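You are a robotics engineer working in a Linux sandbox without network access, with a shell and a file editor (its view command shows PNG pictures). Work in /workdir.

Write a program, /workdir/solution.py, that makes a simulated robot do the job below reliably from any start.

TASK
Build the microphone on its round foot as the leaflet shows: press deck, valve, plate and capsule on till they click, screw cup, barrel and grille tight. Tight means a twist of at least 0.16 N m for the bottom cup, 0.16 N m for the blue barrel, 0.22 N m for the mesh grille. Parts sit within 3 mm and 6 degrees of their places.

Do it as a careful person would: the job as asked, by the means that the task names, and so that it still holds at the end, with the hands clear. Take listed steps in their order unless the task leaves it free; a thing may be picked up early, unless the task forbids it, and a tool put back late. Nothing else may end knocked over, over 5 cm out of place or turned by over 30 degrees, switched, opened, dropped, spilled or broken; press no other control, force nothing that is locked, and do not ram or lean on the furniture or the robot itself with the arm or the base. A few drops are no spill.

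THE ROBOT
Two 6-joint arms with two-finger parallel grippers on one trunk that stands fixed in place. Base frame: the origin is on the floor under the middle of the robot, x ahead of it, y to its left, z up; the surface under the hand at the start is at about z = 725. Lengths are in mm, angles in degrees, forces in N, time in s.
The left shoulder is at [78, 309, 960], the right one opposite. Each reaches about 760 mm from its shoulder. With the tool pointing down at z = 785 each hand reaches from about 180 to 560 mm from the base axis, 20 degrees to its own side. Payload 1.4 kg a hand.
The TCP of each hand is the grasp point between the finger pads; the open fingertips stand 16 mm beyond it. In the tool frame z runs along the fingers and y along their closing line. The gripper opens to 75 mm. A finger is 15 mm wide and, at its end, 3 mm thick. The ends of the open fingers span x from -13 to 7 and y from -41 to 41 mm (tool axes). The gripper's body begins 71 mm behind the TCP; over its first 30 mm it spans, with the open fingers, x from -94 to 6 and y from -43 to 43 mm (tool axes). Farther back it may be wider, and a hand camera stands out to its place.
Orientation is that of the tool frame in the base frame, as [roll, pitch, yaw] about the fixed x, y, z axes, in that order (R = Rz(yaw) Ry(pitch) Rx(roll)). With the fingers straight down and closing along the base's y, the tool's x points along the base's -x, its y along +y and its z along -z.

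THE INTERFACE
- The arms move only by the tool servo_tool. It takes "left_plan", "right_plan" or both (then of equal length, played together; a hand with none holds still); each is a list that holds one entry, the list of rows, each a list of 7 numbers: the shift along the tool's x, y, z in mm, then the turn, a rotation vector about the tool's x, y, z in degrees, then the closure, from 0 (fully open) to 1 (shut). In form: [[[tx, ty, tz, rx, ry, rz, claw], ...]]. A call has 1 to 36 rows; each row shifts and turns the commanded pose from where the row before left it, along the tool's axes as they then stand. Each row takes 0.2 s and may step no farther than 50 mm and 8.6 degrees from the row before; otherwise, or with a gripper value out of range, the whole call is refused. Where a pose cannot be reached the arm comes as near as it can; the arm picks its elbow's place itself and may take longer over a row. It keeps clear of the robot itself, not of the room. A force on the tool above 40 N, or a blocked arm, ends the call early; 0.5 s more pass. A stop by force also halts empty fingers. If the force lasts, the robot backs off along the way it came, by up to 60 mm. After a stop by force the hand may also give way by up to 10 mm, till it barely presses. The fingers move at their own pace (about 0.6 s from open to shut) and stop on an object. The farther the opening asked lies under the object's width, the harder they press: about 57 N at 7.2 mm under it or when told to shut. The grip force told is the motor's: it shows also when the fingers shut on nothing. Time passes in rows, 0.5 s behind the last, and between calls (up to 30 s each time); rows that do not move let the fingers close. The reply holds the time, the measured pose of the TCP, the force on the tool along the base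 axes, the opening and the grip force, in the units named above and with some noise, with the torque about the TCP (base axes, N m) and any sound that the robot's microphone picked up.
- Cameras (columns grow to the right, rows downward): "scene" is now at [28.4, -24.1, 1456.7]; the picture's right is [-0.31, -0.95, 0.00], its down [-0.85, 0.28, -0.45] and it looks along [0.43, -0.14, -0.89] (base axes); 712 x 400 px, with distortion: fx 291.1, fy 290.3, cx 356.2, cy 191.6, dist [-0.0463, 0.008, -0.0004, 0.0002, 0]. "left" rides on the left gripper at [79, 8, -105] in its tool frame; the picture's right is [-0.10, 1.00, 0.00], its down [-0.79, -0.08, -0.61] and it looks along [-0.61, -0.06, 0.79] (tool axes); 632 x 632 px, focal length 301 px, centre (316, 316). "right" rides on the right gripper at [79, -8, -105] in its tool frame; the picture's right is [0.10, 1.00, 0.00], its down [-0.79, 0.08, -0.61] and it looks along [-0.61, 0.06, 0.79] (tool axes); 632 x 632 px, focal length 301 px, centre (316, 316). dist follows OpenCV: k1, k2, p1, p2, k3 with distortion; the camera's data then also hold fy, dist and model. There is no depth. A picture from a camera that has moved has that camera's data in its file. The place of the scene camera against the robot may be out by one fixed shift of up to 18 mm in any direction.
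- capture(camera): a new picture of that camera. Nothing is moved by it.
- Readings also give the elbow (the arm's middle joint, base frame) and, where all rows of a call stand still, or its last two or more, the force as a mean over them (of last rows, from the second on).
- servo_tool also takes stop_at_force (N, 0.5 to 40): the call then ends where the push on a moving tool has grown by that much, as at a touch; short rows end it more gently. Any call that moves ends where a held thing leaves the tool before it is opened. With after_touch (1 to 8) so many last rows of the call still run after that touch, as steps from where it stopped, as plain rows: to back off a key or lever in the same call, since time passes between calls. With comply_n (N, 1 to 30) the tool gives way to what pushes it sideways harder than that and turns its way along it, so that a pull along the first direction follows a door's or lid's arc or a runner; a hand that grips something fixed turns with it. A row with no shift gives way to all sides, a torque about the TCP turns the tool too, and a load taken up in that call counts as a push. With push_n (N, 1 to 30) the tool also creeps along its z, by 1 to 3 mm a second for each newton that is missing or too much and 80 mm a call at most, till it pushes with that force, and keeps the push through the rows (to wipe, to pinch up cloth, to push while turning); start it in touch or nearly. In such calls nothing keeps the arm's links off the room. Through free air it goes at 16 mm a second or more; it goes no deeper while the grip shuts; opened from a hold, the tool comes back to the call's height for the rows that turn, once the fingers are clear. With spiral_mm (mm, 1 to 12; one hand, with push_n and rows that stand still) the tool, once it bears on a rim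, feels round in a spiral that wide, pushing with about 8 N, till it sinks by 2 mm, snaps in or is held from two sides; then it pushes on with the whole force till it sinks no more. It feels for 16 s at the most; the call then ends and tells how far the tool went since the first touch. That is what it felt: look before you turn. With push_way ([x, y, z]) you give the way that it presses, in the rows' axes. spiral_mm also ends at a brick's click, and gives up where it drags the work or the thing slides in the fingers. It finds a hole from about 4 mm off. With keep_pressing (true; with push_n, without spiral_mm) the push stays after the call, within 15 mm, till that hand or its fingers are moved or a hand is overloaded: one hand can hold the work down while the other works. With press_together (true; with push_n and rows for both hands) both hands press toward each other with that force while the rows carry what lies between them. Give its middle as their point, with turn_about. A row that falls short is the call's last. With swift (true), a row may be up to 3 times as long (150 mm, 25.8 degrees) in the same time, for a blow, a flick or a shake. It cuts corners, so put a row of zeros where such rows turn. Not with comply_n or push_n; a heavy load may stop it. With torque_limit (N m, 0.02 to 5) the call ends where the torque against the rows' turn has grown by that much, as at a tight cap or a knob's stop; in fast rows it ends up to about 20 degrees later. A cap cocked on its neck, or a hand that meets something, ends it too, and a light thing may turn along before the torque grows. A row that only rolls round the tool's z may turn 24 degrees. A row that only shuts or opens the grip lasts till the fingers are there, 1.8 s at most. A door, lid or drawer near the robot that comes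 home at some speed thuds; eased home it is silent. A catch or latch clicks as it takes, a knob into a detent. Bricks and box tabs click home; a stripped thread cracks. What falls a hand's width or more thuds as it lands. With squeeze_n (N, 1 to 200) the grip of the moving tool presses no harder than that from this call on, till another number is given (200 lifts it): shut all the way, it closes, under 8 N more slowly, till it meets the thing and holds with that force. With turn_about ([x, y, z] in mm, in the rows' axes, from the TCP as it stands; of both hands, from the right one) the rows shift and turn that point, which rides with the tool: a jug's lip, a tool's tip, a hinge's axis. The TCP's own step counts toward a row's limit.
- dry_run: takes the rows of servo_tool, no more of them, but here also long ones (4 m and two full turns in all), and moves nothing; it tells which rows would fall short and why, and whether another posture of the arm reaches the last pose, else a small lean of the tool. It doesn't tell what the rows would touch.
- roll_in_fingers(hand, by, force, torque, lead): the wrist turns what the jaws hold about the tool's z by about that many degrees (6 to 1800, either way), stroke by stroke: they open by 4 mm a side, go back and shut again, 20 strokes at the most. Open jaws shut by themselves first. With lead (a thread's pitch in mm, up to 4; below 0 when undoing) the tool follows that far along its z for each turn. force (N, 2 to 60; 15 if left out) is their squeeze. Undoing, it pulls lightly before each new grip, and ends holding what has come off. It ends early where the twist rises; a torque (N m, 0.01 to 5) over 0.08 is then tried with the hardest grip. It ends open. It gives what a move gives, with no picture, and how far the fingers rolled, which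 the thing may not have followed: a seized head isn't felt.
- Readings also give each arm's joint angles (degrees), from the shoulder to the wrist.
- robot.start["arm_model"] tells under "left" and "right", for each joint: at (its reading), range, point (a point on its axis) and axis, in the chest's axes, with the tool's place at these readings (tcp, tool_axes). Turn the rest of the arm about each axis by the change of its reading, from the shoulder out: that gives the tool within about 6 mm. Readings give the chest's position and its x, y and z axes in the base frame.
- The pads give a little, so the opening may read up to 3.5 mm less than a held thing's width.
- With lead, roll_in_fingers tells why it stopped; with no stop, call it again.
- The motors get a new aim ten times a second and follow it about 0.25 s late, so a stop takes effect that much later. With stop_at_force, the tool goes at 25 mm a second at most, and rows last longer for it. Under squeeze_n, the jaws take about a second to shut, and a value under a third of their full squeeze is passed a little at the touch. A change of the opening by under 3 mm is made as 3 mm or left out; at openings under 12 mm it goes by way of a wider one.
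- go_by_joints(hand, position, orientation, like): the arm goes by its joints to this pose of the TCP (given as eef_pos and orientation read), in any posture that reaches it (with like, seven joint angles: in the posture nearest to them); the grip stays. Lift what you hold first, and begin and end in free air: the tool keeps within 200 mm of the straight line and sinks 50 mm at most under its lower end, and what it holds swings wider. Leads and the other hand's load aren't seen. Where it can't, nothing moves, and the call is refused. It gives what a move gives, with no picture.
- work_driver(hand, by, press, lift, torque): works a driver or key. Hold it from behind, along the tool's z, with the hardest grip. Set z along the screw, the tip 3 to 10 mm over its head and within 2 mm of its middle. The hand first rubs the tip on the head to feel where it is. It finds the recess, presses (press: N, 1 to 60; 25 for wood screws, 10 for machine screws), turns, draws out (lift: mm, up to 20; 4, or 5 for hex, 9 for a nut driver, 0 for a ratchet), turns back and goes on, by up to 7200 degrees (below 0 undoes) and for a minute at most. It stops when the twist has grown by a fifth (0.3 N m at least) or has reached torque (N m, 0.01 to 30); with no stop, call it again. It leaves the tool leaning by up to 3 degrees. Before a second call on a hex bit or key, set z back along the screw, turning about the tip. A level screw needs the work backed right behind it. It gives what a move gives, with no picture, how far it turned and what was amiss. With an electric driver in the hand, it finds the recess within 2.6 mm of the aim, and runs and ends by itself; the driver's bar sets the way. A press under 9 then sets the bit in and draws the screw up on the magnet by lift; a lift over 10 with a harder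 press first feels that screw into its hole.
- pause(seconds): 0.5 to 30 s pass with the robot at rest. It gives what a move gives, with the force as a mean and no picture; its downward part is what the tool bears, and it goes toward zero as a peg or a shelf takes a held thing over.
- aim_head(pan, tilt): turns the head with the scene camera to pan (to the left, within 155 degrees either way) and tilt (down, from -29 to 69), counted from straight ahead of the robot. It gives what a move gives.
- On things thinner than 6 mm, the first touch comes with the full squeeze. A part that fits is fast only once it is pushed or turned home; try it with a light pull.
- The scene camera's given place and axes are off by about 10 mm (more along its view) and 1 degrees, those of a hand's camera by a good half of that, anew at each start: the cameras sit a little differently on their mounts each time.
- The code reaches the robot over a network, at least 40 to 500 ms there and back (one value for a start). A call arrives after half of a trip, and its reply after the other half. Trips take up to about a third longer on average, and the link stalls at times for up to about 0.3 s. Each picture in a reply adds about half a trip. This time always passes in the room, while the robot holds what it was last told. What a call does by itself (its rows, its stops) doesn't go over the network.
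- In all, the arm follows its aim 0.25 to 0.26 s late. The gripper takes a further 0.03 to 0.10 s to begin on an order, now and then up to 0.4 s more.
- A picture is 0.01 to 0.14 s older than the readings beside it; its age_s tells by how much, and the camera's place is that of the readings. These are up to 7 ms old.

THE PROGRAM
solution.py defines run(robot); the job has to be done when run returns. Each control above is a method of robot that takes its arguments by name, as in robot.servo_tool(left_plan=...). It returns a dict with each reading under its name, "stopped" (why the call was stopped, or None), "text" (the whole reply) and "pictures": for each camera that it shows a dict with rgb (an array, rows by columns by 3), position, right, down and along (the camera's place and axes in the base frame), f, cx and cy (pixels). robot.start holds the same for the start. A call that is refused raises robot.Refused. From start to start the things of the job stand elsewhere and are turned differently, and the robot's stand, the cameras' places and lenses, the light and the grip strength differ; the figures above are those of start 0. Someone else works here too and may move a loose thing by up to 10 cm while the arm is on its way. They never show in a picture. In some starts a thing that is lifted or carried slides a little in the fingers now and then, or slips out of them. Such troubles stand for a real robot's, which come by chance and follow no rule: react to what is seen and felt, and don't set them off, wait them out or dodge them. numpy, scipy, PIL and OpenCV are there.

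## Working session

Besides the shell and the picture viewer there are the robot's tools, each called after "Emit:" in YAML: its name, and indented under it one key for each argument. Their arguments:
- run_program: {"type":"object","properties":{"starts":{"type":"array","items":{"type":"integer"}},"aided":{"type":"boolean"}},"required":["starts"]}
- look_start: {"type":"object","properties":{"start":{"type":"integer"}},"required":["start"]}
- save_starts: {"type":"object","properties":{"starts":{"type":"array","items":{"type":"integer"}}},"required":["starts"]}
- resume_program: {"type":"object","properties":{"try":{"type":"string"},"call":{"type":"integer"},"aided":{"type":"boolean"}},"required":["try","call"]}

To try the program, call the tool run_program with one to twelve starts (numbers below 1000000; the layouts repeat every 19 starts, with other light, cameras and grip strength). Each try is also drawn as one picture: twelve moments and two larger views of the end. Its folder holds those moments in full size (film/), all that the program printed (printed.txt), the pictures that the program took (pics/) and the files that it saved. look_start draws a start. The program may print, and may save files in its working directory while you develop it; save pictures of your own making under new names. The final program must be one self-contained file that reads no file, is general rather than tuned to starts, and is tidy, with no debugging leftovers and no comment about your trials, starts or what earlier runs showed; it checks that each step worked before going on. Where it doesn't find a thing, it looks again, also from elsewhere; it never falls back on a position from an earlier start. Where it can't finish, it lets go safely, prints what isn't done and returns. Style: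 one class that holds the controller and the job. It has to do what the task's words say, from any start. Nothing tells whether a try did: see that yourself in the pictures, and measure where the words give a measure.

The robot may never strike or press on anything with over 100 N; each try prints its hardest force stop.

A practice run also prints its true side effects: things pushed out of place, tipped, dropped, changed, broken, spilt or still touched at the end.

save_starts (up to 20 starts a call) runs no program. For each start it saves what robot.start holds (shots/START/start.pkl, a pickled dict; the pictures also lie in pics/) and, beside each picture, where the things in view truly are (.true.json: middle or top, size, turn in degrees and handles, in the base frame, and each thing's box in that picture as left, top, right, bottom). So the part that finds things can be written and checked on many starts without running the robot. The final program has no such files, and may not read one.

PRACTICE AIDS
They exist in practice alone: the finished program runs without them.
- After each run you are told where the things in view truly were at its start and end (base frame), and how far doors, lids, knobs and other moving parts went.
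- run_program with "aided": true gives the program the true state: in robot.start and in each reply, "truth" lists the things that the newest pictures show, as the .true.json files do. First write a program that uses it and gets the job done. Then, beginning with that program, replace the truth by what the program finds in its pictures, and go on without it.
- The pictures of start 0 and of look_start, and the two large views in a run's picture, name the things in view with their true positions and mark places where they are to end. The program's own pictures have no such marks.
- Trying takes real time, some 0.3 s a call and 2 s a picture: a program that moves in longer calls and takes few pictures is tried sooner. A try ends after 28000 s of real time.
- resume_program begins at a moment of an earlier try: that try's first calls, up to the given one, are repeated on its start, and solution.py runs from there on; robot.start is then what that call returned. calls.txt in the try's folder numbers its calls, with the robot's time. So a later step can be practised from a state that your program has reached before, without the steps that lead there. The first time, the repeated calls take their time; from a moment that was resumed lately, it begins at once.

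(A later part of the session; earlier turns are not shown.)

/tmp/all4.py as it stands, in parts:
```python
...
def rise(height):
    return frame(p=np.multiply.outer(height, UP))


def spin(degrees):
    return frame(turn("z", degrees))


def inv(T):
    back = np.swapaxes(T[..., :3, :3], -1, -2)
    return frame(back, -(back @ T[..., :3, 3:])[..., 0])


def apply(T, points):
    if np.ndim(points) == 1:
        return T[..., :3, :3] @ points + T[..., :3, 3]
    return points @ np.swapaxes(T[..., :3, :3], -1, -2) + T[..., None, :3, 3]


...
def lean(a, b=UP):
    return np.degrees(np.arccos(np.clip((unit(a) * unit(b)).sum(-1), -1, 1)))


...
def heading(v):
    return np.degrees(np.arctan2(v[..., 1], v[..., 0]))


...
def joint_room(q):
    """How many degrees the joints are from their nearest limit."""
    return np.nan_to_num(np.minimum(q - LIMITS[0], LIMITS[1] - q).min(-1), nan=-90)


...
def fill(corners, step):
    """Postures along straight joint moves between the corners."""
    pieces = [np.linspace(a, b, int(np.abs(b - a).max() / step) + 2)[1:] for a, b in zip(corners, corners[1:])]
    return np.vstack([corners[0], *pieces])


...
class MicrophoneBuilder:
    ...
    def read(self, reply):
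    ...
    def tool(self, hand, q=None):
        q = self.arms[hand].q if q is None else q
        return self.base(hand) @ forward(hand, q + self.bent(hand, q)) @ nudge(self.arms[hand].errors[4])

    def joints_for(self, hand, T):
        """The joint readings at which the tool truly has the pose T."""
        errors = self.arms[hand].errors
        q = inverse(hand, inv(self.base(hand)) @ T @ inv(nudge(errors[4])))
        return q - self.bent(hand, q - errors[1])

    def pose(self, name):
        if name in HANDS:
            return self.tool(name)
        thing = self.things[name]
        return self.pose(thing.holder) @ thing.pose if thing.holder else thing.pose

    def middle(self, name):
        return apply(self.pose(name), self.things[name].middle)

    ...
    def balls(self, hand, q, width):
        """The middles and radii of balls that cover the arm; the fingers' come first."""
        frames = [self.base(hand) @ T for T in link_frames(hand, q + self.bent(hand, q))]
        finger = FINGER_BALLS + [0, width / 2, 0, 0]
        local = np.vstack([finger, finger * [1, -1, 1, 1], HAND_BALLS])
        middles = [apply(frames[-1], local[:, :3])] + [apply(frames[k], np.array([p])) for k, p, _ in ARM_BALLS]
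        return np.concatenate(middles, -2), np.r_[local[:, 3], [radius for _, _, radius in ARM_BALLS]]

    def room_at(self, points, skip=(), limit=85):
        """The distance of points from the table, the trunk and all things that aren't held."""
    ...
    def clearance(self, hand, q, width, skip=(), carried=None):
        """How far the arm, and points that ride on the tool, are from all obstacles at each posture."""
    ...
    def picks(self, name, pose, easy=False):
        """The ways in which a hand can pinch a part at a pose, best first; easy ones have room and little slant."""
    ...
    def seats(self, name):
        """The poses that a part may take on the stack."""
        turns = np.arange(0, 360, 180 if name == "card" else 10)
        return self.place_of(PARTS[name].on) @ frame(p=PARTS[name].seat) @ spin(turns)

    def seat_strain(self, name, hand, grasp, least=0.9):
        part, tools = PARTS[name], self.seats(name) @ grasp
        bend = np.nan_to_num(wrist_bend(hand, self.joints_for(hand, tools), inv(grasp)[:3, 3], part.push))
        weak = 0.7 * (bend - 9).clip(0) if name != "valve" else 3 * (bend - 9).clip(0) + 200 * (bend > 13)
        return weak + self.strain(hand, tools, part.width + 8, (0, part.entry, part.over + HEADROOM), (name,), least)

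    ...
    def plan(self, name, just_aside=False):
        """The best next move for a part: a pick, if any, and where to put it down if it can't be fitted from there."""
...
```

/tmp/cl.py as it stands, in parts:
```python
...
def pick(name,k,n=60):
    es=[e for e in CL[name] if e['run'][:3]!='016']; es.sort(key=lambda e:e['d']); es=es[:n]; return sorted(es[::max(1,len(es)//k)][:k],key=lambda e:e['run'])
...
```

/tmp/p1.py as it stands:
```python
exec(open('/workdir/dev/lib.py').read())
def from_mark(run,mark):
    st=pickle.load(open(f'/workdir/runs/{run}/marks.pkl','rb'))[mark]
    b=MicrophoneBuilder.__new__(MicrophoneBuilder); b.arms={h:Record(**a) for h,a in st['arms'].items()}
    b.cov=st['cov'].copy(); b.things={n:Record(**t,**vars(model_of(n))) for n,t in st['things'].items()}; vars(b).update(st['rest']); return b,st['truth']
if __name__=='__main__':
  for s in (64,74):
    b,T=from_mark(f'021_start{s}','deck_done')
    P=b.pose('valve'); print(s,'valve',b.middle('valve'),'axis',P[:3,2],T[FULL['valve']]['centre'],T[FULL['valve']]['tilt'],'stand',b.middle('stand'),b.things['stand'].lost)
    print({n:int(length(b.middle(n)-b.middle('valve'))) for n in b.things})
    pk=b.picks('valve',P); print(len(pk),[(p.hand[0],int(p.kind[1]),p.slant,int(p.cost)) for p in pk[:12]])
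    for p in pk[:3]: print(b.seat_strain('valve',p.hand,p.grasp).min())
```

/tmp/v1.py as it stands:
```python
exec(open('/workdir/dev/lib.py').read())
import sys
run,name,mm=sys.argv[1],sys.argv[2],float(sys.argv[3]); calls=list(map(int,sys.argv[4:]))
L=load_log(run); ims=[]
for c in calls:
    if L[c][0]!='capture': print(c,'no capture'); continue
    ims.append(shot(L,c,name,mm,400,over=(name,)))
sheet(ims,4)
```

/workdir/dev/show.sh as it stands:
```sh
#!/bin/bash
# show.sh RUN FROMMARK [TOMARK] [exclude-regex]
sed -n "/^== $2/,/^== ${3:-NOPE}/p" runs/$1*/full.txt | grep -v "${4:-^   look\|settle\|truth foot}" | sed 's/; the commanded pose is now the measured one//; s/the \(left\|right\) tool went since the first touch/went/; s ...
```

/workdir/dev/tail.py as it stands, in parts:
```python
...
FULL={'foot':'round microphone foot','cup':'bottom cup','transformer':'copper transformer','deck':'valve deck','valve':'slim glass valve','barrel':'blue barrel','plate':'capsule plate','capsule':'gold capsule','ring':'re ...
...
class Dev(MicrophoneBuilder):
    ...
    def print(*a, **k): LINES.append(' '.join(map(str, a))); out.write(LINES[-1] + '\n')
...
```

View /tmp/a.png

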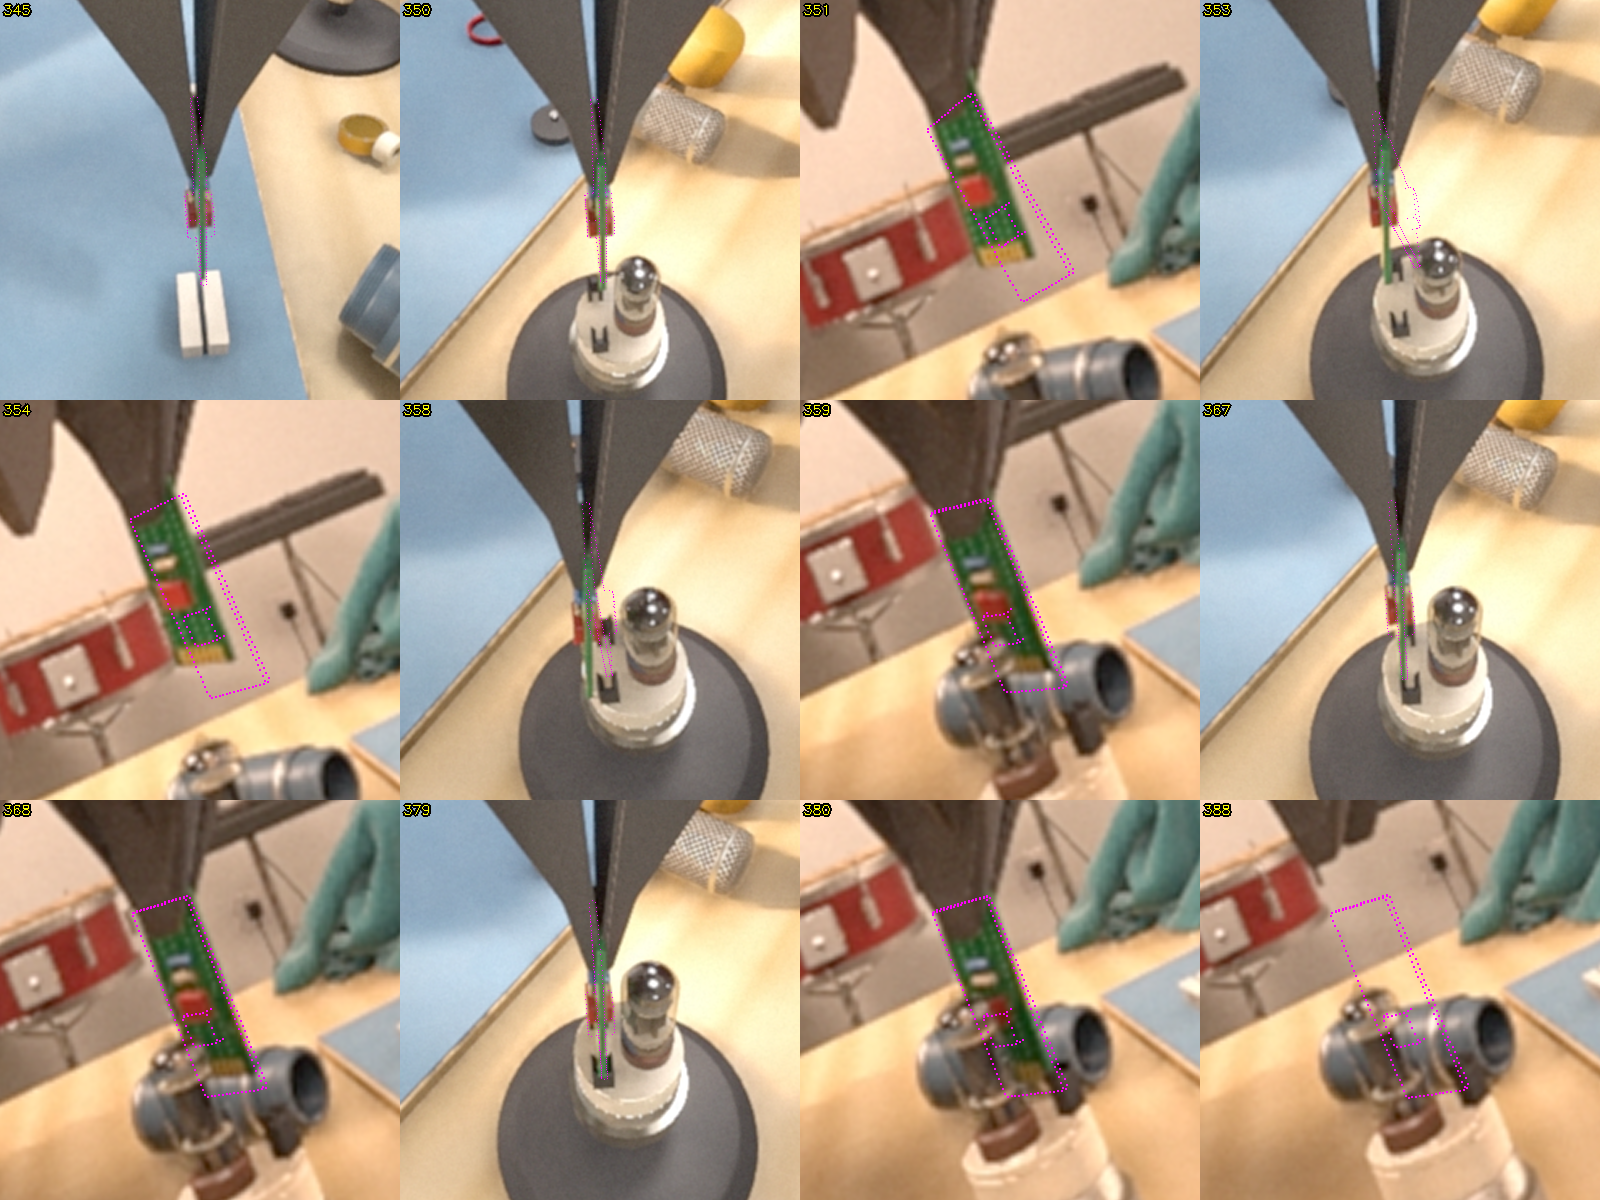

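```bash
cd /workdir; cat > /tmp/t3.py <<'EOF'
exec(open('/tmp/p1.py').read().split("if __name__")[0])
b,T=from_mark('023_start89','valve_done')
print('deck',b.pose('deck')[:3,3],heading(b.pose('deck')[:3,0]))
pk=b.picks('card',b.pose('card'))
for p in pk[:40]:
    if abs(p.slant)<=30:
        tools=b.seats('card')@p.grasp; q=b.joints_for(p.hand,rise(np.array([0,9.5,61.]))[:,None]@tools)
        print(p.hand,p.slant,round(p.cost),b.seat_strain('card',p.hand,p.grasp),joint_room(q).min(0),b.clearance(p.hand,q,9.6,('card',)).min(0),q[0,0],q[0,1])
D=b.things['deck'].pose.copy(); V=b.things['valve'].pose.copy()
for a in range(0,180,10):
    b.things['deck'].pose=D@spin(a); b.things['valve'].pose=D@spin(a)@inv(D)@V
    print(a,round(heading(b.pose('deck')[:3,0])),[ (p.slant,round(b.seat_strain('card',p.hand,p.grasp).min(),0)) for p in pk if abs(p.slant)<=20 ][:6])
EOF
OMP_NUM_THREADS=1 python /tmp/t3.py 2>&1 | sed 's/np.float64//g'; W=190 dev/show.sh 023_start93 card_done | head -70
```

```text
deck [284.23 -25.66 793.72] -131.53076689041913
left 0.0 18 [inf inf] [17.73 16.28] [-0.2   0.65] [-49.83  31.23   0.44  57.63   1.78 -99.5 ] [-61.21  34.84  -5.63  59.11   1.23  69.12]
left 0.0 19 [inf inf] [16.28 17.73] [ 0.65 -0.2 ] [-61.21  34.84  -5.63  59.11   1.23  69.12] [-49.83  31.23   0.44  57.63   1.78 -99.5 ]
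left 7.5 19 [inf inf] [14.63 18.98] [-0.2   0.65] [ -53.02   32.16   -2.04   60.7     9.14 -102.82] [-58.21  32.47  -2.66  56.31  -6.01  71.89]
left -7.5 19 [inf inf] [20.3  13.12] [-0.15  0.65] [-46.69  31.06   2.45  55.13  -5.67 -96.37] [-64.01  37.83  -9.    62.42   8.18  66.23]
left -7.5 20 [inf inf] [13.12 20.3 ] [ 0.65 -0.15] [-64.01  37.83  -9.    62.42   8.18  66.23] [-46.69  31.06   2.45  55.13  -5.67 -96.37]
left -15.0 21 [inf inf] [22.36  9.49] [-0.45  0.35] [-43.69  31.63   3.97  53.19 -13.14 -93.35] [-66.59  41.42 -12.82  66.25  14.82  63.18]
left 15.0 21 [inf inf] [10.93 21.22] [-0.35  0.4 ] [ -56.19   33.87   -5.04   64.41   16.28 -106.41] [-55.08  30.78  -0.11  54.01 -13.45  74.62]
left 7.5 22 [inf inf] [18.98 14.63] [ 0.65 -0.2 ] [-58.21  32.47  -2.66  56.31  -6.01  71.89] [ -53.02   32.16   -2.04   60.7     9.14 -102.82]
left -15.0 22 [inf inf] [ 9.49 22.36] [ 0.35 -0.45] [-66.59  41.42 -12.82  66.25  14.82  63.18] [-43.69  31.63   3.97  53.19 -13.14 -93.35]
left -22.5 23 [inf inf] [23.94  5.34] [-0.55 -5.68] [-40.89  32.92   5.01  51.78 -20.59 -90.36] [-68.9   45.59 -17.1   70.66  21.15  59.87]
left 22.5 23 [inf inf] [ 6.55 23.  ] [-1.   0.1] [ -59.27   36.36   -8.58   68.82   23.12 -110.36] [-51.88  29.78   2.03  52.22 -21.    77.38]
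left -22.5 24 [inf inf] [ 5.34 23.94] [-5.68 -0.55] [-68.9   45.59 -17.1   70.66  21.15  59.87] [-40.89  32.92   5.01  51.78 -20.59 -90.36]
left -30.0 24 [inf inf] [25.    0.58] [ -0.2 -50. ] [-38.35  34.9    5.54  50.95 -27.97 -87.32] [-70.92  50.33 -21.94  75.75  27.14  56.24]
left 30.0 25 [inf inf] [ 1.4  24.29] [-50.   -0.2] [ -62.19   39.64  -12.73   74.05   29.59 -114.79] [-48.69  29.52   3.73  50.96 -28.62  80.25]
left -30.0 25 [inf inf] [ 0.58 25.  ] [-50.   -0.2] [-70.92  50.33 -21.94  75.75  27.14  56.24] [-38.35  34.9    5.54  50.95 -27.97 -87.32]
left 15.0 28 [inf inf] [21.22 10.93] [ 0.4  -0.35] [-55.08  30.78  -0.11  54.01 -13.45  74.62] [ -56.19   33.87   -5.04   64.41   16.28 -106.41]
left 22.5 51 [inf inf] [23.    6.55] [ 0.1 -1. ] [-51.88  29.78   2.03  52.22 -21.    77.38] [ -59.27   36.36   -8.58   68.82   23.12 -110.36]
0 -132 [((0.0), (inf)), ((0.0), (inf)), ((7.5), (inf)), ((-7.5), (inf)), ((-7.5), (inf)), ((-15.0), (inf))]
10 -122 [((0.0), (inf)), ((0.0), (inf)), ((7.5), (inf)), ((-7.5), (inf)), ((-7.5), (inf)), ((-15.0), (inf))]
20 -112 [((0.0), (inf)), ((0.0), (inf)), ((7.5), (inf)), ((-7.5), (inf)), ((-7.5), (inf)), ((-15.0), (inf))]
30 -102 [((0.0), (inf)), ((0.0), (inf)), ((7.5), (inf)), ((-7.5), (inf)), ((-7.5), (inf)), ((-15.0), (inf))]
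40 -92 [((0.0), (inf)), ((0.0), (inf)), ((7.5), (inf)), ((-7.5), (inf)), ((-7.5), (inf)), ((-15.0), (inf))]
50 -82 [((0.0), (inf)), ((0.0), (inf)), ((7.5), (inf)), ((-7.5), (inf)), ((-7.5), (inf)), ((-15.0), (inf))]
60 -72 [((0.0), (inf)), ((0.0), (inf)), ((7.5), (inf)), ((-7.5), (inf)), ((-7.5), (inf)), ((-15.0), (inf))]
70 -62 [((0.0), (inf)), ((0.0), (inf)), ((7.5), (inf)), ((-7.5), (inf)), ((-7.5), (inf)), ((-15.0), (inf))]
80 -52 [((0.0), (inf)), ((0.0), (inf)), ((7.5), (inf)), ((-7.5), (inf)), ((-7.5), (inf)), ((-15.0), (inf))]
90 -42 [((0.0), (inf)), ((0.0), (inf)), ((7.5), (inf)), ((-7.5), (inf)), ((-7.5), (inf)), ((-15.0), (inf))]
100 -32 [((0.0), (inf)), ((0.0), (inf)), ((7.5), (inf)), ((-7.5), (inf)), ((-7.5), (inf)), ((-15.0), (inf))]
110 -22 [((0.0), (inf)), ((0.0), (inf)), ((7.5), (inf)), ((-7.5), (inf)), ((-7.5), (inf)), ((-15.0), (inf))]
120 -12 [((0.0), (inf)), ((0.0), (inf)), ((7.5), (inf)), ((-7.5), (inf)), ((-7.5), (inf)), ((-15.0), (inf))]
130 -2 [((0.0), (inf)), ((0.0), (inf)), ((7.5), (inf)), ((-7.5), (inf)), ((-7.5), (inf)), ((-15.0), (inf))]
140 8 [((0.0), (inf)), ((0.0), (inf)), ((7.5), (inf)), ((-7.5), (inf)), ((-7.5), (inf)), ((-15.0), (inf))]
150 18 [((0.0), (inf)), ((0.0), (inf)), ((7.5), (inf)), ((-7.5), (inf)), ((-7.5), (inf)), ((-15.0), (inf))]
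160 28 [((0.0), (inf)), ((0.0), (inf)), ((7.5), (inf)), ((-7.5), (inf)), ((-7.5), (inf)), ((-15.0), (inf))]
170 38 [((0.0), (inf)), ((0.0), (inf)), ((7.5), (inf)), ((-7.5), (inf)), ((-7.5), (inf)), ((-15.0), (inf))]
== card_done call 408 t 758.0
 plan barrel 1.8s left rank 0 slant -68 steep 23 open 69 cost 17 -> up 260,200
 grip l (0, 200) 45.6 56.4 t 783.0
Trouble: the left hand finds no clear way.
TROUBLE 421 RuntimeError('the left hand finds no clear way') route:1187 < travel:1271 < put_down:1584 < fetch:1989
== trouble421 call 421 t 785.2
 grip l (63,) 62.6 0.0 t 808.0
 plan barrel 1.8s left rank 0 slant -68 steep 23 open 69 cost 17 -> up 260,200
 grip l (0, 200) 45.6 57.1 t 834.3
Trouble: the left hand finds no clear way.
TROUBLE 446 RuntimeError('the left hand finds no clear way') route:1187 < travel:1271 < put_down:1584 < fetch:1989
== trouble446 call 446 t 836.5
 grip l (63,) 62.6 0.7 t 859.6
 reconsider barrel False was 0.00 rival [0.08 0.21] shift [0. 0. 0.] turn 0
 found barr38
 plan barrel 2.1s left rank 0 slant -105 steep 15 open 69 cost 13 -> LIE 260,146
 grip l (0, 200) 46.2 57.1 t 890.1
 ! 470 servo_tool 891.9 {'row6': 'the held thing left the tool'}
Trouble: the barrel has slipped out of the fingers.
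TROUBLE 470 RuntimeError('the barrel has slipped out of the fingers') lose:1522 < mind_grip:1220 < send:1210 < follow:1258
== trouble470 call 470 t 891.9
CRASH recover:2207 < persist:2044 < resume:2214 < job:2253 < run:2244 KeyError('too many troubles')
> last mark ['trouble470'] 891.9 MB 541 cpu 174
```

```bash
cd /workdir; cat > /tmp/t4.py <<'EOF'
exec(open('/tmp/p1.py').read().split("if __name__")[0])
b,T=from_mark('023_start93','trouble421')
print({n:b.middle(n).round() for n in b.things}); print({n:t['centre'] for n,t in T.items() if n in FULL.values()})
a=b.arms['left']; th=b.things['barrel']
print('q',a.q,joint_room(a.q),'tool',b.tool('left')[:3,3], 'slide',(th.pose@a.grasp)[:3,3],lean((th.pose@a.grasp)[:3,2]))
b2,_=from_mark('023_start93','card_done'); pick,place=b2.plan('barrel'); print(place)
goal=b.joints_for('left',rise(40)@place@inv(th.pose)); print('goal',goal,joint_room(goal))
print('planned',b2.joints_for('left',rise(np.array([0,25,55.]))@place@pick.grasp))
carried=apply(th.pose,th.skin)
path=fill(np.array([a.q,goal]),3); print(b.clearance('left',path,a.width,carried=carried))
EOF
OMP_NUM_THREADS=1 python /tmp/t4.py 2>&1 | sed 's/np.float64//g; s/array//g'; grep -n "plan plate\|plan cup\|site" runs/023_start93/full.txt; sed -n '/^== card_done/,/^== trouble421/p' runs/023_start93/full.txt | cut -c1-200
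```

```text
{'board': ([612., -42., 888.]), 'foot': ([284., -26., 749.]), 'ring': ([ 571., -248.,  741.]), 'windscreen': ([ 346., -343.,  758.]), 'card': ([273., -27., 841.]), 'transformer': ([283., -26., 795.]), 'capsule': ([ 447., -190.,  744.]), 'barrel': ([375., 272., 813.]), 'plate': ([259., 339., 737.]), 'rack': ([ 325., -220.,  731.]), 'cup': ([284., -26., 780.]), 'deck': ([284., -26., 808.]), 'grille': ([ 321., -245.,  746.]), 'valve': ([291., -26., 833.]), 'stand': ([403.,  46., 742.])}
{'round microphone foot': [286.0, -15.0, 749.0], 'copper transformer': [286.0, -15.0, 794.0], 'green circuit card': [276.0, -16.0, 839.0], 'red trim ring': [570.0, -237.0, 741.0], 'yellow windscreen': [347.0, -331.0, 759.0], 'bottom cup': [286.0, -15.0, 779.0], 'valve deck': [286.0, -15.0, 808.0], 'slim glass valve': [293.0, -15.0, 831.0], 'blue barrel': [377.0, 282.0, 812.0], 'capsule plate': [261.0, 347.0, 736.0], 'gold capsule': [447.0, -178.0, 745.0], 'mesh grille': [323.0, -235.0, 748.0], 'microphone parts board': [520.0, -30.0, 737.0]}
q [  0.39   5.83  49.22  10.58 -10.11  21.3 ] 35.778147510497426 tool [354.37 280.71 814.81] slide [0.36 0.01 0.17] 0.3758387123278391
[[  1.   0.   0. 260.]
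 [  0.   1.   0. 200.]
 [  0.   0.   1. 725.]
 [  0.   0.   0.   1.]]
goal [ 24.08  40.48  48.82  42.22 -58.06 -40.26] 29.944334497915385
planned [[ 23.88  50.12  46.66  33.88 -58.13 -41.01]
 [ 23.87  43.7   48.35  38.59 -58.14 -41.02]
 [ 23.86  36.04  49.54  45.05 -58.14 -41.03]]
[ 25.5   24.89  16.44   8.57   1.43  -4.81 -10.   -14.07 -17.   -18.75 -19.22 -14.93  -8.33  -1.64   4.97   8.33   1.45  -6.23   0.07   7.15  14.43  21.89]
3:   plan plate 5.7s left rank 0 slant 0 steep 0 open 61 cost 16 -> up 260,340
14:site [285. -30. 725.]
24:   plan cup 2.2s left rank 0 slant 0 steep 0 open 69 cost 18 fit
== card_done call 408 t 758.0
   plan barrel 1.8s left rank 0 slant -68 steep 23 open 69 cost 17 -> up 260,200
   look 410 l left 0.92/4/0.0 stand 0.82/1/0.5 foot 0.76/7/0.7 barre 0.56/2/0.6
   look 412 l left 0.90/3/0.0 stand 0.80/1/0.5 barre 0.53/1/0.3
   settle l 1 calls miss 3.08 -> 1.57 [ 1.55 -0.05 -0.29] t 774.9
   settle l 3 calls miss 1.91 -> 0.78 [-0.46  0.58 -0.35] t 781.1
   grip l (0, 200) 45.6 56.4 t 783.0
   look 421 l left 0.87/13/0.0 stand 0.80/1/0.6 foot 0.73/6/0.6 barre 0.47/0/0.5
Trouble: the left hand finds no clear way.
TROUBLE 421 RuntimeError('the left hand finds no clear way') route:1187 < travel:1271 < put_down:1584 < fetch:1989
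== trouble421 call 421 t 785.2
```

```bash
cd /workdir; cat >> /tmp/t4.py <<'EOF'
print('---')
for n in b.things:
    others=[m for m in b.things if m!=n]
    c=b.clearance('left',path,a.width,others,carried=carried)
    if c.min()<20: print(n,c.min(),c.argmin())
print('none',b.clearance('left',path,a.width,list(b.things),carried=carried))
mid,rad=b.balls('left',path[10],45); r=b.room_at(mid)-rad; print(mid[r.argmin()],rad[r.argmin()],r.argmin(),len(rad))
mid,rad=b.balls('left',path[17],45); r=b.room_at(mid)-rad; print(mid[r.argmin()],rad[r.argmin()],r.argmin(),len(rad))
up=[b.joints_for('left',rise(h)@b.tool('left',goal)) for h in (0,20,40,60,100,140)]
print(b.clearance('left',np.array(up),45,carried=carried),np.array(up))
EOF
OMP_NUM_THREADS=1 python /tmp/t4.py 2>&1 | sed -n '/^---/,$p'
```

```text
---
board -19.224813588726647 10
foot -19.224813588726647 10
ring -19.224813588726647 10
windscreen -19.224813588726647 10
card -19.224813588726647 10
transformer -19.224813588726647 10
capsule -19.224813588726647 10
barrel -19.224813588726647 10
plate -19.224813588726647 10
rack -19.224813588726647 10
cup -19.224813588726647 10
deck -19.224813588726647 10
grille -19.224813588726647 10
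valve -19.224813588726647 10
stand -19.224813588726647 10
none [ 27.    24.89  16.44   8.57   1.43  -4.81 -10.   -14.07 -17.   -18.75 -19.22 -14.93  -8.33  -1.64   4.97   8.33  12.01  16.44  20.74  20.69  21.55  22.07]
[191.78 268.64 904.74] 21.0 59 68
[330.16 380.99 851.77] 58.0 67 68
[21.89 21.88 21.87 22.07 22.07 23.49] [[ 24.08  40.48  48.82  42.21 -58.06 -40.26]
 [ 24.07  35.4   49.47  46.63 -58.06 -40.27]
 [ 24.06  30.45  49.69  51.35 -58.07 -40.29]
 [ 24.05  25.68  49.49  56.31 -58.08 -40.3 ]
 [ 24.03  16.96  47.83  66.65 -58.09 -40.32]
 [ 24.01   9.69  44.6   77.13 -58.1  -40.35]]
```

```bash
cd /workdir; W=170 dev/show.sh 023_start88 barrel_done plate_done | head -70
```

```text
== barrel_done call 504 t 972.7
 plan plate 0.9s right rank 0 slant 0 steep 1 open 61 cost 18 fit
 grip r (0.0, 200) 37.4 59.6 t 1005.8
 truth plate [485.0, -164.0, 803.0] yaw -177.0 tilt 0 [791.0, 814.0] {} | est [ 486.09 -169.06 802.22] tilt 1.3
== plate_held call 518 t 1007.9
 watch left True 0.3s dist 290 slope 21 bearing -58 q [ -8. -29.29 64.06 8.63 -59.91 -37.18]
 rel dipped plate [-0.79 0.12 5.58] tilt [-0.95 0.02] t 1037.7 F [-0.4 -0.3 0. ] [-0.04, 0.03, -0.01] w 37.4
 rel pre-wiggle plate [ 0.21 -0.31 3.95] tilt [ 0.13 -0.09] t 1041.0 F [0.6 0.6 6.6] [-0.04, -0.01, -0.03] w 37.4
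 rel wiggled plate [-0.03 -0.08 4.27] tilt [ 0.17 -0.16] t 1045.3 F [0.1 0.2 7.7] [-0.04, -0.07, 0.04] w 37.4
 rel pre-wiggle plate [0.74 0.06 3.61] tilt [-0.12 -0.2 ] t 1046.3 F [ 0.7 2. 11.8] [-0.12, -0.05, 0.02] w 37.4
 rel wiggled plate [0.75 0.06 3.57] tilt [-0.13 -0.2 ] t 1050.7 F [ 0.8 1.6 12.4] [-0.04, -0.09, -0.02] w 37.4
 rel dipped plate [0.41 0.35 5.53] tilt [-0.26 0.07] t 1065.6 F [-1.7 -1.1 2.2] [-0.01, 0.01, 0.02] w 37.4
 rel pre-wiggle plate [1.12 0.18 4.53] tilt [-0.54 0.13] t 1068.8 F [0.1 1.7 8.8] [-0.04, -0.15, 0.04] w 37.4
 rel wiggled plate [1.22 0.36 4.47] tilt [-0.55 0.07] t 1073.1 F [1.9 0.5 8.7] [-0.03, -0.11, 0.04] w 37.4
 rel pre-wiggle plate [1.9 0.51 3.72] tilt [-0.85 0.04] t 1074.1 F [ 0.6 2.4 14.2] [-0.1, -0.2, 0.07] w 37.4
 rel wiggled plate [1.87 0.51 3.61] tilt [-0.86 0.04] t 1078.5 F [-1.3 -0.8 11.3] [-0.04, -0.19, 0.04] w 37.4
 SLIDE plate [ 0.15 -2.95 10.87] [-1.84 -2.43 0.05]
 SLIDE plate [ -0.42 2.88 -14.75] [ 2.3 0.33 -0.01]
 rel dipped plate [ 0.67 -0.07 6.16] tilt [-0.94 0.1 ] t 1095.8 F [-1.3 -1.5 2.3] [-0.02, -0.1, 0.01] w 37.4
 rel pre-wiggle plate [ 1.41 -0.13 5.21] tilt [-0.05 -0.09] t 1099.2 F [-0.2 0. 6.4] [-0.03, -0.05, -0.02] w 37.4
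 rel wiggled plate [ 1.35 -0.11 5.02] tilt [-0.07 -0.08] t 1103.5 F [-1.5 -0.7 6.9] [-0.07, -0.15, -0.01] w 37.4
 rel pre-wiggle plate [2.03 0.01 4.28] tilt [-0.36 -0.11] t 1104.5 F [-0.1 -0.9 9.6] [-0.13, -0.08, 0.03] w 37.4
 rel wiggled plate [ 1.97 -0. 4.17] tilt [-0.36 -0.11] t 1109.1 F [-1.6 -1.5 12. ] [-0.11, -0.19, -0.01] w 37.4
 SLIDE plate [-0.46 0.04 -2.6 ] [-0.34 -5.39 -0.06]
 rel dipped plate [-1.13 -0.23 5.7 ] tilt [-0.66 0.12] t 1123.8 F [-3.2 -3.3 2.5] [0.0, -0.1, -0.02] w 37.4
 rel pre-wiggle plate [-0.29 -0.47 5.03] tilt [ 0.28 -0.01] t 1127.1 F [-0.1 0.3 6. ] [-0.06, -0.02, 0.05] w 37.4
 rel wiggled plate [-0.3 -0.27 4.9 ] tilt [ 0.25 -0.07] t 1131.5 F [-0.7 0.3 8.2] [-0.07, -0.08, -0.02] w 37.1
 rel pre-wiggle plate [ 0.09 -0.14 4.16] tilt [-0.02 -0.1 ] t 1132.4 F [-0.1 0.7 11.1] [-0.12, -0.05, 0.03] w 37.1
 rel wiggled plate [ 0.06 -0.13 4.03] tilt [-0.12 -0.09] t 1136.8 F [-1.3 -1. 12.4] [-0.14, -0.16, -0.01] w 37.1
 SLIDE plate [-1. -0.01 -2.55] [-0.02 -6.15 -0.08]
 rel dipped plate [0.08 1.68 5.46] tilt [-0.86 -0.25] t 1151.8 F [-3.8 -3.3 2.2] [0.08, -0.04, 0.01] w 37.1
 rel pre-wiggle plate [0.66 0.97 4.65] tilt [-0.35 -0.16] t 1155.1 F [-0.6 -1. 6.7] [0.03, -0.02, -0.04] w 37.1
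 rel wiggled plate [0.67 0.97 4.43] tilt [-0.42 -0.14] t 1159.5 F [-1.8 -1.6 6.4] [0.16, 0.02, -0.01] w 37.1
 rel pre-wiggle plate [1.42 0.77 3.72] tilt [-0.72 -0.07] t 1160.5 F [-1.3 -2.3 11.6] [0.11, 0.02, 0.0] w 37.1
 rel wiggled plate [1.19 0.78 3.56] tilt [-0.87 -0.04] t 1164.8 F [-0.2 -0.8 11.7] [0.17, -0.01, -0.03] w 37.1
 SLIDE plate [-0.45 -0.04 -3.03] [-0.36 -4.64 -0.04]
 SLIDE plate [ 0.76 -1.89 8.35] [0.09 0.37 0. ]
 SLIDE plate [-0.72 0.28 -8.15] [ 0.28 -1.46 -0.02]
 rel dipped plate [-1.49 -1.85 6.17] tilt [-1.1 0.21] t 1189.3 F [-3. -3.5 0.9] [0.01, -0.07, 0.0] w 37.1
 rel pre-wiggle plate [-0.68 -1.51 5.03] tilt [-0.03 0.03] t 1192.7 F [-2.4 -1.6 5.8] [-0.06, -0.07, 0.0] w 37.1
 rel wiggled plate [-0.41 -1.56 5.21] tilt [-0.11 0.04] t 1197.0 F [-2.1 -1.7 6.6] [-0.08, -0.14, 0.0] w 37.1
 rel pre-wiggle plate [ 0.31 -1.49 4.27] tilt [-0.48 0.03] t 1198.0 F [-1.4 0.1 10.4] [-0.16, -0.08, 0.01] w 37.1
 rel wiggled plate [ 0.23 -1.15 4.02] tilt [-0.69 -0.04] t 1202.3 F [-2.6 -1.5 12.2] [-0.07, -0.14, 0.02] w 37.1
 SLIDE plate [-1.04 -0. -2.38] [ 0.03 -6.37 -0.08]
 rel dipped plate [1.71 0.23 5.87] tilt [-1.2 0.38] t 1221.2 F [-3.2 -2.7 1.2] [-0.03, -0.09, 0.02] w 37.1
 rel pre-wiggle plate [ 2.22 -0.08 5.23] tilt [-0.61 0.11] t 1224.5 F [-0.4 -1.7 5.2] [0.0, -0.1, -0.01] w 37.1
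 rel wiggled plate [ 2.33 -0.01 5.03] tilt [-0.83 0.05] t 1228.9 F [-2.2 -3.2 6.8] [-0.03, -0.1, 0.04] w 37.1
 rel pre-wiggle plate [ 3.01 -0.4 4.11] tilt [-1.21 0.14] t 1229.9 F [-2. -3.1 11.8] [-0.05, -0.17, 0.01] w 37.1
 rel wiggled plate [3.02 0.04 4.04] tilt [-1.55 -0.1 ] t 1234.2 F [-1.7 -1.4 12.5] [-0.09, -0.2, 0.03] w 37.1
 SLIDE plate [-1.25 -0.59 9.66] [-2.87 -1.62 -0.04]
 SLIDE plate [ 1.28 0.42 -14.44] [ 2.37 1.81 -0. ]
 rel dipped plate [-2.14 -0.48 5.95] tilt [-0.37 -0.01] t 1252.6 F [-1.7 -3.4 2.7] [0.02, -0.09, 0.06] w 37.1
 rel pre-wiggle plate [-0.95 -0.6 5.28] tilt [ 0.07 -0.07] t 1256.0 F [-2.3 -0.7 5.3] [-0.05, -0.08, -0.02] w 37.1
 rel wiggled plate [-0.87 -0.63 4.95] tilt [-0.16 -0.04] t 1260.3 F [-2.8 -2.3 6.4] [-0.04, -0.11, 0.01] w 37.1
 rel pre-wiggle plate [ 0.05 -0.55 4.21] tilt [-0.49 -0.05] t 1261.2 F [-1.2 -0.7 11.7] [-0.11, -0.04, 0.02] w 37.1
 rel wiggled plate [-0.13 -0.23 3.83] tilt [-0.75 -0.11] t 1265.6 F [-1.6 0. 12.5] [-0.11, -0.17, 0.05] w 37.1
 SLIDE plate [-1.26 -0.03 -2.5 ] [-0.15 -5.01 -0.05]
Trouble: the plate doesn't go in.
TROUBLE 666 RuntimeError("the plate doesn't go in") enter:1715 < enter:2185 < mount:1868 < persist:2040
== trouble666 call 666 t 1271.6
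 grip r (54.8,) 55.1 0.0 t 1291.8
 plan plate 0.8s right rank 0 slant 0 steep 1 open 61 cost 18 fit
 grip r (0.0, 200) 37.1 59.9 t 1307.3
 truth plate [485.0, -162.0, 803.0] yaw -177.0 tilt 0 [791.0, 814.0] {} | est [ 485.5 -168.22 804.29] tilt 0.8
== plate_held call 685 t 1309.5
 watch left True 0.1s dist 293 slope 20 bearing -57 q [ -8.32 -29.76 64.93 7.92 -60.64 -37.53]
 rel dipped plate [ 1.15 -0.21 2.82] tilt [-1.39 -0.92] t 1334.7 F [-1.6 -2.1 0.1] [-0.05, 0.02, 0.01] w 37.1
 rel entered plate [-0.01 -0.43 1.2 ] tilt [-0.36 -0.56] t 1336.7 F [3.5 2.4 1.1] [-0.05, 0.0, -0.02] w 37.1
== plate_in call 701 t 1336.7
 rel pre-wiggle plate [1.06 0.05 0.7 ] tilt [-0.59 -0.52] t 1341.9 F [ 0. -0.3 6.1] [-0.01, -0.01, 0.0] w 37.1
```

```bash
cd /workdir; W=170 dev/show.sh 023_start88 ring_done grille_in | head -50; echo; W=170 dev/show.sh 023_start90 deck_done valve_held | head -30; echo;  W=170 dev/show.sh 023_start90 ring_done grille_in | head -30; grep -n "force" runs/023_start90/full.txt | cut -c1-200 | head
```

```text
== ring_done call 830 t 1556.7
 plan grille 2.2s right rank 1 slant 60 steep 29 open 69 cost 23 -> up 260,-200
 grip r (0, 200) 45.9 59.9 t 1582.3
 grip r (63,) 62.9 0.0 t 1601.9
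 plan grille 2.1s right rank 0 slant 0 steep 0 open 69 cost 11 fit
 grip r (0, 200) 45.9 60.1 t 1625.3
 truth grille [260.0, -190.0, 811.0] yaw -42.0 tilt 0 [778.0, 844.0] {} | est [ 259.83 -197.61 813.82] tilt 1.5
== grille_held call 863 t 1627.5
 watch left True 0.4s dist 264 slope 14 bearing -83 q [ -2.75 25.16 31.97 35.67 -71.94 -14.71]
 SLIDE grille [0. 5.49 1.15] [ 6.79 -0.81 0.19]
 rel dipped grille [-0.8 0.18 13.96] tilt [-0.53 -0.01] t 1670.0 F [-1.7 -1.4 -0.4] [0.0, 0.01, -0.01] w 45.9
 rel entered grille [-0.69 -1.08 11.29] tilt [-0.67 0.26] t 1672.0 F [-2.1 -0.9 0.2] [0.03, 0.05, 0.01] w 45.9
== grille_in call 886 t 1672.0

== deck_done call 322 t 565.5
 plan valve 1.2s left rank 2 slant 105 steep 16 open 40 cost 33 -> LIE 260,318
 reconsider valve True was 0.52 rival [0.3 0.6] shift [-0.51 0.6 2.03] turn 179
 pins -0.00 False
 plan valve 0.6s left rank 2 slant -52 steep 40 open 40 cost 48 fit
 pins 0.35 False
 pins 0.47 False
 ! 334 servo_tool 589.6 {'row1': 'the force on the tool passed its limit at 40 N (the readings are from after the stop)'}
 grip l (0.0, 40) 24.1 0.0 t 589.6
 grip l (39.8,) 40.1 0.0 t 591.2
Trouble: the valve isn't between the fingers.
TROUBLE 336 RuntimeError("the valve isn't between the fingers") lose:1522 < pinch:1544 < take:1551 < fetch:1987
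== trouble336 call 336 t 593.3
 found valv30
 plan valve 0.7s left rank 0 slant -60 steep 29 open 24 cost 114 fit
 pins 0.34 False
 pins 0.56 False
 grip l (0.0, 40) 16.7 36.5 t 621.7
 truth valve [540.0, 79.0, 797.0] yaw 48.0 tilt 89 [786.0, 808.0] {} | est [539.65 75.56 800.26] tilt 90.2
== valve_held call 355 t 624.0

== ring_done call 699 t 1251.1
 plan grille 1.5s right rank 0 slant -90 steep 3 open 69 cost 12 -> LIE 280,-307
 grip r (0, 200) 45.9 51.3 t 1275.3
 grip r (63,) 62.6 0.0 t 1295.5
 reconsider grille True was 0.35 rival [0.28 0.52] shift [-0.14 10.33 1.28] turn 178
 plan grille 3.0s right rank 0 slant -45 steep 44 open 69 cost 31 -> up 260,-340
 grip r (0, 200) 45.9 51.0 t 1325.1
 SLIDE grille [ 0.1 -0.23 0.22] [0.63 1.03 0.72]
 grip r (63,) 62.9 0.0 t 1343.3
 plan grille 1.0s right rank 0 slant 0 steep 0 open 69 cost 11 fit
 SLIDE grille [-0.73 2.1 3.73] [-0.91 -0.74 0. ]
 grip r (0, 200) 45.6 50.6 t 1368.3
 SLIDE grille [-1.62 0.15 25.37] [-0.17 -5.43 -0. ]
 truth grille [264.0, -333.0, 787.0] yaw -84.0 tilt 3 [753.0, 822.0] {} | est [ 263.98 -339.46 790.43] tilt 6.8
== grille_held call 756 t 1370.4
 watch left True 0.3s dist 248 slope 8 bearing -85 q [-12.72 16.32 31.42 36.56 -62.59 10.95]
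Trouble: the grille doesn't lie right in the fingers.
TROUBLE 765 RuntimeError("the grille doesn't lie right in the fingers") bring:1686 < bring:2197 < mount:1865 < persist:2040
== trouble765 call 765 t 1390.8
 grip r (63,) 63.2 0.0 t 1408.2
 plan grille 1.5s right rank 0 slant 0 steep 1 open 69 cost 11 fit
 grip r (0, 200) 45.6 50.3 t 1430.4
 truth grille [258.0, -330.0, 814.0] yaw -84.0 tilt 0 [781.0, 847.0] {} | est [ 256.65 -334.2 818.35] tilt 1.6
== grille_held call 787 t 1432.6
 watch left True 0.4s dist 284 slope 1 bearing -89 q [ -1.21 32.25 22.48 55.34 -73.91 33.91]
 rel dipped grille [-0.28 0.29 14.98] tilt [0.75 0.14] t 1476.8 F [-0.8 -0.3 -0.2] [-0.01, 0.01, -0.02] w 45.6
 rel entered grille [-0.34 0.72 9.72] tilt [0.24 0.4 ] t 1478.8 F [1.7 3.3 0.2] [-0.04, 0.03, -0.02] w 45.6
== grille_in call 808 t 1478.8
215:   ! 334 servo_tool 589.6 {'stopped in row 1 (left hand)': 'the force on the tool passed its limit at 40 N (the readings are from after the stop); the commanded pose is now the measured one'}
```

```bash
cd /workdir; W=200 dev/show.sh 023_start88 plate_held trouble666 "truth foot\|rel \|settle" | sed 's/foot.*barre/barre/' | head -24; OMP_NUM_THREADS=1 python /tmp/v1.py 023_start88 plate 32 523 524 526 527 538 539 541 542 556 557 700 701
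```

```text
== plate_held call 518 t 1007.9
 watch left True 0.3s dist 290 slope 21 bearing -58 q [ -8. -29.29 64.06 8.63 -59.91 -37.18]
 look 523 l left 0.75/3/0.0 capsu 0.61/1/0.8 stand 0.83/0/0.1 grill 0.67/4/0.4 barre 0.60/2/0.3 plate 0.55/14/3.9
 look 524 r right 0.84/7/0.0 grill 0.59/8/1.0 capsu 0.68/14/0.4 barre 0.61/6/0.5 plate 0.67/1/0.1
 look 526 l left 0.79/3/0.0 capsu 0.63/1/0.0 stand 0.82/1/0.1 grill 0.67/4/0.3 barre 0.61/2/0.1 plate 0.49/3/0.2
 look 527 r right 0.82/8/0.0 grill 0.59/12/1.1 capsu 0.70/18/0.2 barre 0.61/7/0.4 plate 0.69/1/0.1
 look 535 l left 0.79/2/0.0 capsu 0.62/2/0.1 stand 0.82/2/0.2 grill 0.68/3/0.2 barre 0.66/3/0.1 plate 0.42/12/1.6
 look 536 r right 0.82/7/0.0 grill 0.59/10/1.9 capsu 0.74/16/0.5 barre 0.65/29/0.0! plate 0.63/19/1.2
 look 539 l left 0.73/5/0.0 capsu 0.64/2/0.1 stand 0.81/0/0.0 grill 0.67/3/0.0 barre 0.59/1/0.0 plate 0.51/9/1.6
 look 540 r right 0.85/8/0.0 grill 0.58/12/2.2 capsu 0.49/17/1.3 barre 0.62/7/0.4 plate 0.72/4/0.1
 look 542 l left 0.81/4/0.0 capsu 0.64/4/0.1 stand 0.83/1/0.0 grill 0.67/3/0.1 barre 0.63/1/0.1 plate 0.44/3/0.2
 look 543 r right 0.82/7/0.0 grill 0.58/3/0.1 capsu 0.49/19/0.3 barre 0.63/1/0.1 plate 0.69/2/0.1
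 SLIDE plate [ 0.15 -2.95 10.87] [-1.84 -2.43 0.05]
 look 551 l left 0.80/3/0.0 capsu 0.63/2/0.2 stand 0.80/1/0.1 grill 0.68/4/0.2 barre 0.64/4/0.1 plate 0.41/6/2.9
 SLIDE plate [ -0.42 2.88 -14.75] [ 2.3 0.33 -0.01]
 look 552 r right 0.74/9/0.0 grill 0.59/11/2.3 capsu 0.69/17/0.6 barre 0.59/5/0.4 plate 0.11/18/0.0!
 look 555 l left 0.81/3/0.0 capsu 0.64/3/0.2 stand 0.82/1/0.0 grill 0.68/2/0.0 barre 0.59/1/0.1 plate 0.45/2/0.8
 look 556 r right 0.82/6/0.0 grill 0.58/6/1.4 capsu 0.52/18/0.7 barre 0.66/4/0.1 plate 0.69/0/0.0
 look 558 l left 0.81/3/0.0 capsu 0.64/2/0.1 stand 0.82/0/0.0 grill 0.66/2/0.0 barre 0.61/1/0.0 plate 0.48/3/0.2
 look 559 r right 0.82/6/0.0 grill 0.59/4/0.2 capsu 0.51/18/0.3 barre 0.64/5/0.2 plate 0.68/0/0.0
 look 569 l left 0.80/2/0.0 capsu 0.64/1/0.1 stand 0.83/2/0.1 grill 0.68/4/0.2 barre 0.66/3/0.1 plate 0.37/13/2.2
 SLIDE plate [-0.46 0.04 -2.6 ] [-0.34 -5.39 -0.06]
 look 570 r right 0.82/6/0.0 grill 0.59/8/1.7 capsu 0.76/14/0.4 barre 0.65/3/0.2 plate 0.66/31/0.0!
 look 573 l left 0.79/3/0.0 capsu 0.62/1/0.0 stand 0.82/1/0.0 grill 0.68/3/0.1 barre 0.61/1/0.0 plate 0.46/3/0.9
538 no capture
541 no capture
557 no capture
```

```bash
cd /workdir; OMP_NUM_THREADS=1 python /tmp/v1.py 023_start88 plate 30 526 527 535 536 542 543 551 552 692 693 700 701
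```

```text
692 no capture
693 no capture
```

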